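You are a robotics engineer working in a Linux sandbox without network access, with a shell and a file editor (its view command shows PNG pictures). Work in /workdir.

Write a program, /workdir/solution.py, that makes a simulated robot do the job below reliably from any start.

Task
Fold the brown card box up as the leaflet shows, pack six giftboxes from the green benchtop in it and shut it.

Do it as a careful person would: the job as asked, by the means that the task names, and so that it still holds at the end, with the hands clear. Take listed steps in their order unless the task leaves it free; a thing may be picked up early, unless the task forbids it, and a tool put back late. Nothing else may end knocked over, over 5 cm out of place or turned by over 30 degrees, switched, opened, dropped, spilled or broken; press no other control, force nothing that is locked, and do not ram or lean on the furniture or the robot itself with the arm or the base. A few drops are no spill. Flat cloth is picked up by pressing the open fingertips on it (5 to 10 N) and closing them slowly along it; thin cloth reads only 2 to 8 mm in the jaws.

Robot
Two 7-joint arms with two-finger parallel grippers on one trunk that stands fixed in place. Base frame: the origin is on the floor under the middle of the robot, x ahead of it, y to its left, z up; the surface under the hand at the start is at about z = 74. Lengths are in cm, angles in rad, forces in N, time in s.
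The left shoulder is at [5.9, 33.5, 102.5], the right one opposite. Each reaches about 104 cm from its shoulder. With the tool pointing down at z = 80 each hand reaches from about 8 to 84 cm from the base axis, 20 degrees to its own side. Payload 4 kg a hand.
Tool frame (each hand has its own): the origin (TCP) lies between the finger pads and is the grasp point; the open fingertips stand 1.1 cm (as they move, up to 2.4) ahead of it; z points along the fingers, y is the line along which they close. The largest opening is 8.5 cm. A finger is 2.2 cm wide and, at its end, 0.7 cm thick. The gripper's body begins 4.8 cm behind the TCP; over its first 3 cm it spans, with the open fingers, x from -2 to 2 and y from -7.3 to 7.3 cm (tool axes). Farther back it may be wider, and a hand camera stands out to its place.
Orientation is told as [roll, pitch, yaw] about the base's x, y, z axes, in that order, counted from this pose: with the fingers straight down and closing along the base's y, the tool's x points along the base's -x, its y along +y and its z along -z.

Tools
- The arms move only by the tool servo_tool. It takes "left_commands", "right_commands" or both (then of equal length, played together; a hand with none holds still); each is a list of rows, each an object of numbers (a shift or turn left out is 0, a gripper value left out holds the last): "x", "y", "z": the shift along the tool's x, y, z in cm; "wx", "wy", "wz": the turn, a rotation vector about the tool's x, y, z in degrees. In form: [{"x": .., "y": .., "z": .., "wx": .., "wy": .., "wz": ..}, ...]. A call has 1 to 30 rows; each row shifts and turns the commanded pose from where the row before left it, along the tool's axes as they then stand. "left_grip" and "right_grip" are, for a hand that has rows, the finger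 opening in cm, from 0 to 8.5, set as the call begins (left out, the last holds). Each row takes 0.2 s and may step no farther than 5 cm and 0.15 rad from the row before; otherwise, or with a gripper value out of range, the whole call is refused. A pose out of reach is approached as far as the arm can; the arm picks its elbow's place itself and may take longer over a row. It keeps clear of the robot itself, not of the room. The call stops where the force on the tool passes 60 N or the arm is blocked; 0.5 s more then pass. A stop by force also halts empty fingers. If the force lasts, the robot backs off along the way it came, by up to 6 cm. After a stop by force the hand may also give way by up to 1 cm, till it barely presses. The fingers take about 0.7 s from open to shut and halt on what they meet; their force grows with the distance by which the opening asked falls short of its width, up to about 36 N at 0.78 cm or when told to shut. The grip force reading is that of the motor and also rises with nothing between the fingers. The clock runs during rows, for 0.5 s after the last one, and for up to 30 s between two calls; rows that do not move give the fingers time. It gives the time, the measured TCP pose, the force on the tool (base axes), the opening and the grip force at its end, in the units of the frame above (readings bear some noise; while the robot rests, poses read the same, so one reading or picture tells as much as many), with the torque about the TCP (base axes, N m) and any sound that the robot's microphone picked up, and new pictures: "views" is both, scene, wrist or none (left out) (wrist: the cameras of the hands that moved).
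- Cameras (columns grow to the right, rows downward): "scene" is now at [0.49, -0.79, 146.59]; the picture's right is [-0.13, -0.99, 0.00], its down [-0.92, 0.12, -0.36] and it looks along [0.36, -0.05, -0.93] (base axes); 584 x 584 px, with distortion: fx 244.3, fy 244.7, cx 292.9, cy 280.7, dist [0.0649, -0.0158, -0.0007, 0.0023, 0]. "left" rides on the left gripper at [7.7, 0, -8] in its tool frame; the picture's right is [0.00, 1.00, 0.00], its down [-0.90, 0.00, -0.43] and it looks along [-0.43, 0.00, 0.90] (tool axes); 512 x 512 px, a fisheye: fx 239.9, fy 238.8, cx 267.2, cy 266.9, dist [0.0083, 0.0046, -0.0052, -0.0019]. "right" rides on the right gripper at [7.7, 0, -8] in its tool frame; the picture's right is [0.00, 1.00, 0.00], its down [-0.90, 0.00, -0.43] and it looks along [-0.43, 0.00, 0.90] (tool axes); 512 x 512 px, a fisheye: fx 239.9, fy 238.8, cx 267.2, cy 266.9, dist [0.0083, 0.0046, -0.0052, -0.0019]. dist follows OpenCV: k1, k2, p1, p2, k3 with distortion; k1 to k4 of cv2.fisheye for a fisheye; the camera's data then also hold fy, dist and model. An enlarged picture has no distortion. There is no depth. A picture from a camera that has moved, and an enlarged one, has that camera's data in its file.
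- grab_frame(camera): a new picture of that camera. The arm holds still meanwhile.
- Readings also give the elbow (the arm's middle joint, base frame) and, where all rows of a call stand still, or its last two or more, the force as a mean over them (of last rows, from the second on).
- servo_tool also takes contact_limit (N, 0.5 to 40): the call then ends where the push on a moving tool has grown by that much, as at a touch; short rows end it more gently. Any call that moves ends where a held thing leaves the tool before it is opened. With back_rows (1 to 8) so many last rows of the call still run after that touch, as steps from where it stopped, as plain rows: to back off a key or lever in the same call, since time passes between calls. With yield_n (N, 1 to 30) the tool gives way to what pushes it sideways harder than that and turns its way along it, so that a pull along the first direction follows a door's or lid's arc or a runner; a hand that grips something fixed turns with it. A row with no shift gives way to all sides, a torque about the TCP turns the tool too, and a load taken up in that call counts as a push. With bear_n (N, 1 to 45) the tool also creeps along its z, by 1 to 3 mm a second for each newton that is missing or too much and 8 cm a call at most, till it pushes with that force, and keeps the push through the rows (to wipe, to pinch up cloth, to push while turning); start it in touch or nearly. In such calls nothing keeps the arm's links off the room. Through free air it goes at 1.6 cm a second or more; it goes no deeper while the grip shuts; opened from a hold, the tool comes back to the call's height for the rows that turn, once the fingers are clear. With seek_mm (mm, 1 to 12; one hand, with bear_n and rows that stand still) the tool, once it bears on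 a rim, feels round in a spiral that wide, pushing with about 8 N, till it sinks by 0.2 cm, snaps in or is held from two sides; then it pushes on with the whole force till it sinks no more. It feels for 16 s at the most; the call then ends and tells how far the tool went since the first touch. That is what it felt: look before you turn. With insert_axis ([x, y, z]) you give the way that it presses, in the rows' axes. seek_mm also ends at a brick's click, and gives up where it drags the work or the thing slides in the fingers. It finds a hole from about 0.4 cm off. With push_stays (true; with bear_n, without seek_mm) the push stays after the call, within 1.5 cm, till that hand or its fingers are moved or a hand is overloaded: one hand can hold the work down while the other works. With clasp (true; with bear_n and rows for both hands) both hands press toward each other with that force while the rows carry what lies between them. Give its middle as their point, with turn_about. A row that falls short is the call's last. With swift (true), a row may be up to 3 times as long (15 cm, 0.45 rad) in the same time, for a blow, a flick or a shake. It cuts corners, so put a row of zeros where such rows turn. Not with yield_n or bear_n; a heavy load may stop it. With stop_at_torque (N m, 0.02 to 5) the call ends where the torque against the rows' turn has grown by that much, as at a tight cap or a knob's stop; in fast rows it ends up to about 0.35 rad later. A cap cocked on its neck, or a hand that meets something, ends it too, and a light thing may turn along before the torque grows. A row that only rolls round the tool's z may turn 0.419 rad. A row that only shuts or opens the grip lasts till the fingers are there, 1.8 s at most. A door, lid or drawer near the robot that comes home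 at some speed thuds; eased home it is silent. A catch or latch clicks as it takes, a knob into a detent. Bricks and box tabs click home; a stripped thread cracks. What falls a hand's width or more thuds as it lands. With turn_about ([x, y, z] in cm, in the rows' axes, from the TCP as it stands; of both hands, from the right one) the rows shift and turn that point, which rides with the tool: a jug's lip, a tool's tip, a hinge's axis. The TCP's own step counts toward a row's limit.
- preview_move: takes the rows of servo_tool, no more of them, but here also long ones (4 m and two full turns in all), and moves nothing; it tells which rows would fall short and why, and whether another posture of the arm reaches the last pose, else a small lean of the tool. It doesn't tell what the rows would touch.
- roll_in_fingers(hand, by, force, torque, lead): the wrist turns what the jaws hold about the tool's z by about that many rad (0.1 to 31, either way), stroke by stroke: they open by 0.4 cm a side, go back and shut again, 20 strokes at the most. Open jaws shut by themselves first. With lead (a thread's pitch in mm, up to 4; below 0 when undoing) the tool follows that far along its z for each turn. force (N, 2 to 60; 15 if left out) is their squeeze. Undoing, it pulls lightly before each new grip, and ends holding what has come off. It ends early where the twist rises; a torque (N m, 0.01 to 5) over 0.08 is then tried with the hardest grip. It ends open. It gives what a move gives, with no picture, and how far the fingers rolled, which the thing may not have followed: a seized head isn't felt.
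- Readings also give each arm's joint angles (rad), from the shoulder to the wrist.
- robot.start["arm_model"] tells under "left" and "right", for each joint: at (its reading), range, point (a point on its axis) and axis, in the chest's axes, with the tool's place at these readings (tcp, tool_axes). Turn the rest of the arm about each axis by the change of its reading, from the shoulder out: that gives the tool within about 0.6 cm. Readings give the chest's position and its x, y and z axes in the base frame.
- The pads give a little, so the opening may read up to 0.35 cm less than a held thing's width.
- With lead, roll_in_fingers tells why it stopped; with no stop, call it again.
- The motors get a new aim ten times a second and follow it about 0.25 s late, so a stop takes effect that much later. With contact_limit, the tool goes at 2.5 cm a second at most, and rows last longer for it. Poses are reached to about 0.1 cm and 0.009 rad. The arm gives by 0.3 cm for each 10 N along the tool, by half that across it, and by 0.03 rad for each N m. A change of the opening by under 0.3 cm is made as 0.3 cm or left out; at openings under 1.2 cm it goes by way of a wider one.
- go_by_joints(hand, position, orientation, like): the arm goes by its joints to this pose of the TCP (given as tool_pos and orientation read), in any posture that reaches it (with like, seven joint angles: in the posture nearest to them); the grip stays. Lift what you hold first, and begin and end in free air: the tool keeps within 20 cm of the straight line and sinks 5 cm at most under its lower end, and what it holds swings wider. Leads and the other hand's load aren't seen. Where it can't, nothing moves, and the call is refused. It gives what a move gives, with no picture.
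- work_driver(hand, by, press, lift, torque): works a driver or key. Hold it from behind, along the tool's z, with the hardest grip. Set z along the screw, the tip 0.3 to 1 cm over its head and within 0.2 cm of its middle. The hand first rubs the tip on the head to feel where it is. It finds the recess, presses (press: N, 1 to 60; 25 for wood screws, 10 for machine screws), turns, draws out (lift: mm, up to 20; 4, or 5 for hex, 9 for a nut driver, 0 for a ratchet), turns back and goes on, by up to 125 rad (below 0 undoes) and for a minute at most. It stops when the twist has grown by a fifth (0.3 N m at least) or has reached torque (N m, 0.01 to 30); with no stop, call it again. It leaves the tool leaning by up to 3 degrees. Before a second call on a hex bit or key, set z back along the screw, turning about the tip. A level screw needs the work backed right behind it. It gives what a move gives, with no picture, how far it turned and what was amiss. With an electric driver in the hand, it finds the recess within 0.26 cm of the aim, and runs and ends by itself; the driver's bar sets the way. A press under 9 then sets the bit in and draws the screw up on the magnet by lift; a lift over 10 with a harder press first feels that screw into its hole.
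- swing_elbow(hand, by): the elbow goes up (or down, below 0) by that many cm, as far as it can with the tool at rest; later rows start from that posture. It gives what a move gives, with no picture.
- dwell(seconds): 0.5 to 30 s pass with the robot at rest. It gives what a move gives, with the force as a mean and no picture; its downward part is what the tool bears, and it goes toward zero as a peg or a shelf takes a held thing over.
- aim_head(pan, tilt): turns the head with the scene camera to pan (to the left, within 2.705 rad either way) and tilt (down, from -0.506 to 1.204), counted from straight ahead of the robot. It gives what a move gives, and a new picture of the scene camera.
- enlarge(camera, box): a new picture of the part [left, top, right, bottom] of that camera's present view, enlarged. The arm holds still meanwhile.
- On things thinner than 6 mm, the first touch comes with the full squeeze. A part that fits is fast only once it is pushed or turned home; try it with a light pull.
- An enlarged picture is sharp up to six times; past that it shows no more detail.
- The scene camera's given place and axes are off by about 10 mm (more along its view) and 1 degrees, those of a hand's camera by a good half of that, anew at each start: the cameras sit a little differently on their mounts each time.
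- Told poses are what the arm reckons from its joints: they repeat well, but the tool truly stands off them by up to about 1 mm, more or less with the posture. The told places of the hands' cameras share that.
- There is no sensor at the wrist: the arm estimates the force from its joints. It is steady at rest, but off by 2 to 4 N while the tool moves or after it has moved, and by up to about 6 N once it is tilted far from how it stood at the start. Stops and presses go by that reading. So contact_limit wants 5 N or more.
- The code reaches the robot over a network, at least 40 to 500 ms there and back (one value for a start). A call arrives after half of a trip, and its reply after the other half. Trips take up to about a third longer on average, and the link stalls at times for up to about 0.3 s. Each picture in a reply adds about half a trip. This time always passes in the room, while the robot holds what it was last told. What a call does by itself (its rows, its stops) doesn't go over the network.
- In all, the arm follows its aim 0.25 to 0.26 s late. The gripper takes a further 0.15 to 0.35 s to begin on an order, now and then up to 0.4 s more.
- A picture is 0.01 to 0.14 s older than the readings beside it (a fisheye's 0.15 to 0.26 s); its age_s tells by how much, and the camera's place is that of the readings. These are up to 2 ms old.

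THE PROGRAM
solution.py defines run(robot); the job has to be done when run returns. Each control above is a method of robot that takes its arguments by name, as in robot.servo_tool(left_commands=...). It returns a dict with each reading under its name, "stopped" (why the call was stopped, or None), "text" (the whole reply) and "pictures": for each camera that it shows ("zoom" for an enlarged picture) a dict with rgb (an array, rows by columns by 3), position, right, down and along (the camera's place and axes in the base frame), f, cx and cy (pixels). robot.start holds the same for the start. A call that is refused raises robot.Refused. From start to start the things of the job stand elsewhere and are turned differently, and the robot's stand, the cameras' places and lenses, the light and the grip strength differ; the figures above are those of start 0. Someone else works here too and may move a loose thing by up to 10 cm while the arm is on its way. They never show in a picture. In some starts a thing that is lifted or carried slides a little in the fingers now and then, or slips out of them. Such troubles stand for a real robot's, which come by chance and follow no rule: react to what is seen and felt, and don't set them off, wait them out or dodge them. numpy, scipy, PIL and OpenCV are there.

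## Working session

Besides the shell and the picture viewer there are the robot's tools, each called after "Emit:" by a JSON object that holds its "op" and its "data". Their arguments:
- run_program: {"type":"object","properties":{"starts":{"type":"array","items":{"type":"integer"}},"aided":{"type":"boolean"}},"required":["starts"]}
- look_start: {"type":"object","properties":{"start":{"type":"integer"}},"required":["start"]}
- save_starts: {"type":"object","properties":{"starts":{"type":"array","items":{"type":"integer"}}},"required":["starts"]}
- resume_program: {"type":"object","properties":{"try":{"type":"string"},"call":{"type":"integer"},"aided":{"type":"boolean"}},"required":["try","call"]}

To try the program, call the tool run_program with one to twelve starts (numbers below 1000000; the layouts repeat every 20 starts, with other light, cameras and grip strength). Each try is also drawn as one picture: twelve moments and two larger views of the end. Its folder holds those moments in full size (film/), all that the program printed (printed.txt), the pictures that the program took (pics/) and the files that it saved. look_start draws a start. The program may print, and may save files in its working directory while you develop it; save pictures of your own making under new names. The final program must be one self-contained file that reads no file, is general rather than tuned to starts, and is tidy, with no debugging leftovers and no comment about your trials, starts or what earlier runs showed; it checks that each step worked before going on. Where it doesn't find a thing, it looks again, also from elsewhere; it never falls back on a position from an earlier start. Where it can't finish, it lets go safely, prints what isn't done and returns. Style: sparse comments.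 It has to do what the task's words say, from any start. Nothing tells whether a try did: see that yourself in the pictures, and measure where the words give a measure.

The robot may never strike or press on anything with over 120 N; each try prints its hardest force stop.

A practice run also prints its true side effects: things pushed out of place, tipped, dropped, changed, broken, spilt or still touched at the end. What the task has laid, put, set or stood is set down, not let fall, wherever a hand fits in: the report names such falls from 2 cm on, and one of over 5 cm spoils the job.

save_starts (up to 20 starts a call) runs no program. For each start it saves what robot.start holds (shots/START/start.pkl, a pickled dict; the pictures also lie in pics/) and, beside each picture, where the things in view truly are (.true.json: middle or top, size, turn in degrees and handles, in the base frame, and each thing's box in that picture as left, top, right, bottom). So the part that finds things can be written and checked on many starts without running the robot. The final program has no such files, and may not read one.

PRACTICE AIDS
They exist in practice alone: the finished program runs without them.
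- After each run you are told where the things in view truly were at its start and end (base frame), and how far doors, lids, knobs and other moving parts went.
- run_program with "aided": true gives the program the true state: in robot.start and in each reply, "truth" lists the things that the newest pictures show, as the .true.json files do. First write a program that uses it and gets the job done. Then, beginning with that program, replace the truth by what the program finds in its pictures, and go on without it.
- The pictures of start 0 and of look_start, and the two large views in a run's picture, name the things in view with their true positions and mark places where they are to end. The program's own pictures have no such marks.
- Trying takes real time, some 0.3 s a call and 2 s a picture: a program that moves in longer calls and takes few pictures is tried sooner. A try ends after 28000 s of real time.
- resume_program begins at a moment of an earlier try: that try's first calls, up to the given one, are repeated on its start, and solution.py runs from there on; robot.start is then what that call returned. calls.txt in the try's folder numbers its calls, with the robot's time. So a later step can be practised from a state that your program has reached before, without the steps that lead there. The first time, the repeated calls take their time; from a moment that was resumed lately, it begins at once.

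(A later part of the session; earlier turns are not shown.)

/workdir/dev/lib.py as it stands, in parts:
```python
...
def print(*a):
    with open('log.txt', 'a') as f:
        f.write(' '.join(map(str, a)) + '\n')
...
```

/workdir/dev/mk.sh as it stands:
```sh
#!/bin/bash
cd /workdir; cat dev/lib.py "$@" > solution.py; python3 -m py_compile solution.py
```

```bash
cd /workdir && cat src/mk.sh && src/mk.sh && wc solution.py && grep -nE "truth|pickle|open\(" solution.py; cp solution.py dev/final_v2.py; python3 -c "import ast;ast.parse(open('solution.py').read());print('ok')"; grep -n "#" solution.py | head -80
```

```text
#!/bin/bash
cd /workdir/src; cat a_base.py b_eyes.py c_job.py "$@" > ../solution.py; python3 -m py_compile ../solution.py
 1317  8852 65906 solution.py
ok
18:POSTURE = [-0.2, 0.45, -0.65, 1.45, 0.3, 1.35, 2.6]  # the elbow out, and the wrist free to turn the hand inward
169:                # Card sliding out from between the fingers is no reason to stop, nor to ease the other hand's press.
230:BENCH = 74.0  # roughly; it is measured before the work begins
231:CARD_TINT = vec(0.26, 0.205)  # log(R/G) and log(G/B) of the card, less those of the bench
271:TUMBLES = (40, 0), (65, 0), (90, 0), (0, GIFT_HEIGHT)  # a giftbox's pitch, and the height of what it lies on
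620:SLOTS = [(3.1, 0), (3.1, 5.9), (-2.4, 5.9), (-2.4, -5.9), (3.1, -5.9), (-2.4, 0)]  # in the left hand's order
632:    # Looking and holding
748:    # Sides and wings
785:            # Coming down over the card and sliding out moves any giftbox that lies too close.
797:        # A crease springs back a long way, and less after it has been held.
811:    # Ears
835:    # Tilting the box by its sides, so that the bench bends a crease
897:    # The double front wall
910:            # Sliding toward the crease keeps the front wall from tipping in onto the ears.
949:            # An inner wall that has sprung out again is curled already; the near pad stands the front wall up.
957:        # The tabs only scrape over the base if the inner wall is pinched by its very edge.
980:    # Back wall and lid flap
986:            self.lower_tray()  # it has dropped flat again, too near the robot for a fresh hold
991:            # The further the hands end up leaning, the further they must keep from whatever stands behind the blank.
1015:        packed = lid > 25  # the tray must then stay level, and the back wall fairly upright
1045:    # Packing
1071:        least = ramp(gift['x'], [45, 70], [-50, -15])  # the wrist's roll ends here
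1185:    # Shutting
1214:        # One hand holds the tray by its front wall while the other swings the lid over.
1224:        # The first keeps the lid down while the other changes its hold.
1235:        # The flap is pushed in till it clears the front wall, and led down behind it.
1249:            self.fold_flap()  # a flap that has missed the front wall gets flattened
1262:    # The whole job
```

```bash
cd /workdir && sed -n 1,330p solution.py
```

```text
"""Fold a roll-end mailer box, pack six giftboxes in it and shut it.

Poses are fingertip poses in the box's frame: u toward the lid, v to the left, z up from the bench (cm, degrees).
A hand, and the side of the box next to it, is named by its sign: +1 left, -1 right.
"""
from contextlib import suppress
from functools import partial

import cv2
import numpy as np
from scipy import ndimage
from scipy.spatial.transform import Rotation

X, Y, Z = np.eye(3)
DOWN = np.diag([-1.0, 1.0, -1.0])
NAME = {1: 'left', -1: 'right'}
BOTH = (1, -1)
POSTURE = [-0.2, 0.45, -0.65, 1.45, 0.3, 1.35, 2.6]  # the elbow out, and the wrist free to turn the hand inward
ramp = np.interp


class Blocked(Exception):
    """A move was stopped, fell short or missed; the step can be tried again."""


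class GiveUp(Exception):
    """A step could not be done."""


def vec(*a):
    return np.array(a, float)


def cs(deg):
    return np.cos(np.radians(deg)), np.sin(np.radians(deg))


def rot(axis, deg):
    return cv2.Rodrigues(np.asarray(axis, float) * np.radians(deg))[0]


def rotvec(R):
    return Rotation.from_matrix(R).as_rotvec()


def aim(fwd=0, side=0, yaw=0):
    """Tool pointing down, its body leaning toward the robot by fwd and to the left by side."""
    return rot(X, -side) @ rot(Y, -fwd) @ rot(Z, yaw) @ DOWN


def padded(path, count):
    return path + path[-1:] * (count - len(path))


def tip_length(opening):
    return np.sqrt(5.75 ** 2 - (opening / 2 - 0.57) ** 2) - 3.3


def stand_off(normal, R):
    """How far the shut fingertips, with the ledge behind them, reach toward a face with this normal."""
    x, y, z = normal @ R
    return 1.1 * abs(x) + max(0.6 * abs(y), 1.3 * abs(y) + 0.7 * z)


def hand_room(tip, R, opening, points):
    """Room between points and the fingers, their links, the wrist and the camera; below 0 where they meet."""
    local = (points - tip) @ R
    local[:, 1] = np.abs(local[:, 1])
    parts = (((-1.1, -1, -4.3), (1.1, opening / 2 + 1.3, 0)), ((-2.2, -9, -10), (2.2, 6.3, -4.3)),
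             ((-4.7, -9, -30), (4.7, 4.7, -10)), ((0, -9, -14), (10.5, 3.5, -7.5)))
    return min(np.maximum(low - local, local - high).max(1).min() for low, high in parts)


class Arms:
    """Turns fingertip paths in the box's frame into servo rows."""

    def __init__(self, robot):
        self.robot, self.reply = robot, robot.start
        self.command = {h: self.tool(h) for h in BOTH}
        self.grip = {h: float(np.clip(self.width(h), 0, 8.5)) for h in BOTH}
        self.shoulder = {h: vec(*robot.start['chest position']) + robot.start['arm_model'][NAME[h]]['point'][1]
                         for h in BOTH}
        self.origin, self.axes, self.heard = vec(0, 0, 0), np.eye(3), ''

    def tool(self, h):
        turn = Rotation.from_euler('xyz', self.reply[NAME[h] + '_orientation']).as_matrix()
        return vec(*self.reply[NAME[h] + '_tool_pos']), turn @ DOWN

    def resync(self, hands):
        self.command.update({h: self.tool(h) for h in hands})

    def width(self, h):
        return self.reply[NAME[h] + '_width']

    def force(self, h):
        return vec(*self.reply[NAME[h] + '_force']) @ self.axes

    def to_base(self, tip, R, opening=0):
        R = self.axes @ R
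        return self.origin + self.axes @ np.asarray(tip, float) - R[:, 2] * tip_length(opening), R

    def from_base(self, p, R, opening=0):
        return (p + R[:, 2] * tip_length(opening) - self.origin) @ self.axes, self.axes.T @ R

    def pose(self, h, commanded=False):
        return self.from_base(*(self.command[h] if commanded else self.tool(h)), self.grip[h])

    def margin(self, h, tip, R):
        """Room, in cm, that a pose leaves to the arm's reach, its wrist's bend and the mast."""
        p, R = self.to_base(tip, R)
        wrist = p - 31 * R[:, 2] - self.shoulder[h]
        far = np.linalg.norm(wrist)
        out = wrist / far
        up = Z - out * out[2]
        up /= np.linalg.norm(up)
        along = np.clip((42.1 ** 2 - 31.4 ** 2 + far ** 2) / (2 * far), -42, 42)
        elbows = [along * out + np.sqrt(42.1 ** 2 - along ** 2) * rot(out, a) @ up for a in (-28, 0, 28)]
        bend = min(np.arccos(np.clip((wrist - e) @ R[:, 2] / 31.4, -1, 1)) for e in elbows)
        mast = min(np.hypot(*(p - 31 * R[:, 2])[:2]), np.hypot(*(p - 15 * R[:, 2])[:2]) - 3)
        return min(far - 24.3, 72.5 - far, (2.04 - bend) * 25, mast - 10)

    def rank(self, options, paths):
        """The options whose paths leave enough room, then the others by the room that they leave."""
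        return sorted(options, key=lambda option: -min(
            4, *(self.margin(h, *pose) for h, path in paths(*option).items() for pose in path)))

    def in_reach(self, paths):
        count = max(map(len, paths.values()))
        poses = {h: [self.to_base(*pose) for pose in padded(path, count)] for h, path in paths.items()}
        try:
            return 'fall short' not in self.robot.preview_move(**self.commands(poses))['text']
        except self.robot.Refused:
            return False

    def choose(self, options, paths):
        options = self.rank(options, paths)
        return next((option for option in options[:10] if self.in_reach(paths(*option))), options[0])

    def commands(self, poses):
        call = {}
        for h, path in poses.items():
            changes = [np.r_[(q - p) @ R, np.degrees(rotvec(R.T @ Q))] for (p, R), (q, Q) in zip([self.command[h]] + path, path)]
            call[NAME[h] + '_commands'] = [dict(zip(('x', 'y', 'z', 'wx', 'wy', 'wz'), c.tolist())) for c in changes]
        return call

    def rows(self, h, path, step):
        poses, (p, R) = [], self.command[h]
        for tip, turn in path:
            q, Q = self.to_base(tip, turn, self.grip[h])
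            w = rotvec(R.T @ Q)
            n = int(np.ceil(max(np.linalg.norm(q - p) / step, np.linalg.norm(w) / 0.14, 0.5)))
            poses += [(p + (q - p) * k / n, R @ rot(w, np.degrees(k / n))) for k in range(1, n + 1)]
            p, R = q, Q
        return poses

    def play(self, paths, grip=None, step=4.0, carrying=False, **limits):
        if grip is not None:
            self.grip.update({h: float(grip) for h in paths})
        poses = {h: self.rows(h, path, step) for h, path in paths.items()}
        count, first = max(map(len, poses.values())), 0
        poses = {h: padded(p, count) for h, p in poses.items()}
        while first < count:
            part = {h: p[first:first + 30] for h, p in poses.items()}
            grips = {NAME[h] + '_grip': float(grip) for h in part if grip is not None and first == 0}
            self.reply = self.robot.servo_tool(**self.commands(part), **grips, **limits)
            self.command.update({h: p[-1] for h, p in part.items()})
            self.heard += str(self.reply.get('heard', ''))
            if 'left the tool' in (self.reply['stopped'] or '') and not carrying:
                # Card sliding out from between the fingers is no reason to stop, nor to ease the other hand's press.
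                gaps = sum(np.linalg.norm([q - self.tool(h)[0] for q, _ in part[h]], axis=1) for h in part)
                rest = {h: [self.from_base(*pose, self.grip[h]) for pose in poses[h][first + int(gaps.argmin()):]]
                        if h in poses else [self.pose(h, True)] for h in BOTH}
                self.resync(BOTH)
                return self.play(rest, None, step, **limits)
            self.check(poses)
            first += 30

    def check(self, hands):
        def short(h):
            (p, R), (q, Q) = self.command[h], self.tool(h)
            return (np.linalg.norm(p - q) > 0.8 + 0.1 * np.linalg.norm(self.force(h))
                    or np.linalg.norm(rotvec(R.T @ Q)) > 0.12)

        if self.reply['stopped'] or any(map(short, hands)):
            self.resync(BOTH if self.reply['stopped'] else hands)
            raise Blocked(self.reply['stopped'] or 'a hand fell short')

    def move(self, h, path, grip=None, step=4.0, **options):
        self.play({h: path}, grip, step, **options)

    def wait(self, seconds):
        self.reply = self.robot.dwell(seconds=seconds)

    def untwist(self, h):
        """A wrist that is flipped or wound up drives the elbow inward; change the posture, well above the bench."""
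        if min(self.reply[NAME[h] + '_joint angles'][5:]) < 0:
            high = self.shoulder[h] + vec(32, -8 * h, 3)
            tip, R = self.from_base(high, aim(0, 0, 30 * h), self.grip[h])
            self.move(h, [self.lifted(h, tip[2] - 8), (tip, R)])
            with suppress(self.robot.Refused):
                self.reply = self.robot.go_by_joints(hand=NAME[h], position=high.tolist(),
                                                     orientation=[0, 0, np.radians(30 * h)], like=POSTURE)
            self.check([h])

    def lifted(self, h, z):
        tip, R = self.pose(h, True)
        return vec(tip[0], tip[1], max(z, tip[2])), R

    def press(self, h, spot, R, newtons, sideways=0.04):
        """Set the shut fingertips on a spot and press, without dragging it."""
        tip = vec(*spot) + Z * stand_off(Z, R)
        self.move(h, [(tip + 4 * Z, R)] + [(tip + 0.7 * Z, R)] * 2, grip=0, step=2.5)
        zero = self.force(h)
        tip = tip - 0.55 * Z
        for last in (False, False, True):
            self.move(h, [(tip, R)] * 2, step=0.3)
            felt = self.force(h) - zero
            if not last:
                gain = sideways * np.clip(newtons / max(felt[2], 5), 1, 2.5)
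                tip = tip + vec(gain * felt[0], gain * felt[1], -0.036 * (newtons - felt[2]))
        if felt[2] < 0.5 * newtons:
            raise Blocked('found nothing to press on')
        return self.pose(h)[0][2] - stand_off(Z, R)


CARD, HALF = 0.25, 0.125
BASE_U, BASE_V, EAR_U, WING_V = 7.15, 10.15, 6.85, 9.7
WALL, RIM, LID = 3.91, 4.075, 13.28
GIFTS, GIFT, GIFT_HEIGHT = 6, 4.2, 1.6
BENCH = 74.0  # roughly; it is measured before the work begins
CARD_TINT = vec(0.26, 0.205)  # log(R/G) and log(G/B) of the card, less those of the bench


def mirrored(*corners):
    return corners + tuple((u, -v) for u, v in corners[::-1])


def slab(corners, low, high):
    """Points round the lower and the upper face of a flat piece, anticlockwise."""
    corners = vec(*corners)
    if cv2.contourArea(corners.astype(np.float32), True) < 0:
        corners = corners[::-1]
    ring = np.vstack([np.linspace(a, b, int(np.linalg.norm(b - a) / 0.6) + 1, endpoint=False)
                      for a, b in zip(corners, np.roll(corners, -1, 0))])
    return np.stack([np.c_[ring, np.full(len(ring), z)] for z in (low, high)])


def blank_panels():
    """Each panel's parent, a point on its crease, the way it lies from there, and its outline."""
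    yield 'tilt', None, X * BASE_U, -X, mirrored((-BASE_U, BASE_V), (BASE_U, BASE_V))
    yield 'front wall', 'tilt', X * -BASE_U, -X, mirrored((-11.1, BASE_V), (-BASE_U, BASE_V))
    yield 'wall top', 'front wall', X * -11.1, -X, mirrored((-11.75, 9.9), (-11.1, 9.9))
    yield 'inner wall', 'wall top', X * -11.75, -X, mirrored(
        (-15.55, 3.7), (-15.85, 4.1), (-15.85, 7), (-15.55, 7.4), (-15.55, 9.57), (-11.75, 9.85))
    yield 'back wall', 'tilt', X * BASE_U, X, mirrored((BASE_U, BASE_V), (11.06, BASE_V))
    yield 'lid', 'back wall', X * 11.06, X, mirrored((11.06, WING_V), (24.34, WING_V))
    yield 'lid flap', 'lid', X * 24.34, X, mirrored((24.34, 9.25), (27.4, 8.03))
    for h in BOTH:
        side, flip = NAME[h] + ' side', vec(1, h)
        yield side, 'tilt', Y * h * BASE_V, Y * h, flip * [(-EAR_U, BASE_V), (EAR_U, BASE_V), (EAR_U, 14.05), (-EAR_U, 14.05)]
        for end, name, tip in ((-1, ' front ear', 11.9), (1, ' back ear', 11.42)):
            yield NAME[h] + name, side, X * end * EAR_U, X * end, vec(end, h) * [
                (EAR_U, 10.45), (tip, 10.45), (tip, 12.9), (tip - 1.9, 13.85), (EAR_U, 13.85)]
        yield NAME[h] + ' lid wing', 'lid', Y * h * WING_V, Y * h, flip * [
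            (11.55, WING_V), (23.5, WING_V), (22.6, 12.8), (15.1, 12.8), (13.15, 11.85), (12.05, 10.85)]


PANELS = {name: (parent, crease + HALF * Z, np.cross(way, Z), slab(outline, 0, CARD))
          for name, parent, crease, way, outline in blank_panels()}
GIFT_SLAB = slab(mirrored((-GIFT / 2, GIFT / 2), (GIFT / 2, GIFT / 2)), 0.3, GIFT_HEIGHT)
TUMBLES = (40, 0), (65, 0), (90, 0), (0, GIFT_HEIGHT)  # a giftbox's pitch, and the height of what it lies on
NEAR_TRAY = slab(mirrored((-9, 23), (10, 23)), 0, RIM)
STOPS = {'tilt': 90, 'front wall': 96, 'back wall': 96, 'lid': 102}
POSE = {'x': 2, 'y': 2, 'yaw': 5}
MOUNT = {h: {(h, i): 0.5 if i < 3 else 0.7 for i in range(6)} for h in BOTH}


def panel_frames(box):
    frames = {None: (rot(Z, box['yaw']), position(box))}
    for name, (parent, crease, axis, _) in PANELS.items():
        (R, t), turn = frames[parent], rot(axis, box[name])
        frames[name] = R @ turn, t + R @ (crease - turn @ crease)
    return frames


def box_slabs(box):
    frames = panel_frames(box)
    return [panel[3] @ frames[name][0].T + frames[name][1] for name, panel in PANELS.items()]


def gift_slabs(gift):
    R = rot(Z, gift['yaw']) @ rot(Y, gift['pitch'])
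    return [(GIFT_SLAB - Z * GIFT_HEIGHT / 2) @ R.T + position(gift) + Z * GIFT_HEIGHT / 2]


def sample(image, pixels):
    return ndimage.map_coordinates(image, [pixels[..., 1], pixels[..., 0]], order=1)


class Shot:
    """A hand camera's picture, with each pixel's vote (-1 to 1) for being card and for being giftbox."""

    def __init__(self, hand, picture, opening):
        self.hand, self.picture = hand, picture
        self.axes = np.column_stack([picture[k] for k in ('right', 'down', 'along')])
        rgb = cv2.GaussianBlur(picture['rgb'].astype(np.float32), (0, 0), 0.7)
        self.light = np.log(rgb + 4)
        tint = self.light[..., :2] - self.light[..., 1:]
        lit = tint[rgb.max(2) > 70]
        counts = ndimage.gaussian_filter(np.histogram2d(*lit.T, 100, [(-0.3, 0.7)] * 2)[0], 1.5)
        a, b = np.round(CARD_TINT * 100).astype(int)
        both = counts[:38, :60] * (np.sqrt(counts[a:a + 38, b:b + 60]) + 0.01)
        tint -= np.argwhere(both == both.max())[0] / 100 - 0.295
        seen = np.clip((rgb.max(2) - 38) / 20, 0, 1)
        self.gift = seen * np.clip((tint[..., 0] - tint[..., 1] - 0.5) / 0.2, -1, 1)
        bright = self.light[..., 0] - np.median(self.light[np.abs(tint).max(2) < 0.04, 0])
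        self.cream = np.min([tint[..., 0] - 0.07, 0.11 - tint[..., 1], 0.3 * (bright - 0.2)], 0) / 0.03
        warm = np.clip(3 * (tint @ vec(1, 2) / (CARD_TINT @ vec(1, 2)) - 0.5), -1, 1)
        self.card = seen * warm * np.clip((0.4 - tint[..., 0] + tint[..., 1]) / 0.15, 0, 1)
        rows, columns = np.indices(seen.shape)
        top = ramp(np.abs(columns - picture['cx']) / picture['f'], [0.18, 0.4, 0.95] + opening * vec(0.067, 0.06, 0.02),
                   [0.05, 0.27, 0.5])
        gripper = (rows - picture['cy']) / picture['f'] > top
        self.card[gripper] = np.maximum(self.card[gripper], 0)

    def count_undersides(self, box):
        """Let patches of cream that lie wholly near the tray vote for giftbox, too."""
        R, t = panel_frames(box)[None]
        patches = ndimage.label(ndimage.binary_opening(self.cream > 0, np.ones((2, 2))))[0]
        elsewhere = np.r_[0, patches[self.silhouette([NEAR_TRAY @ R.T + t], box) == 0]]
```

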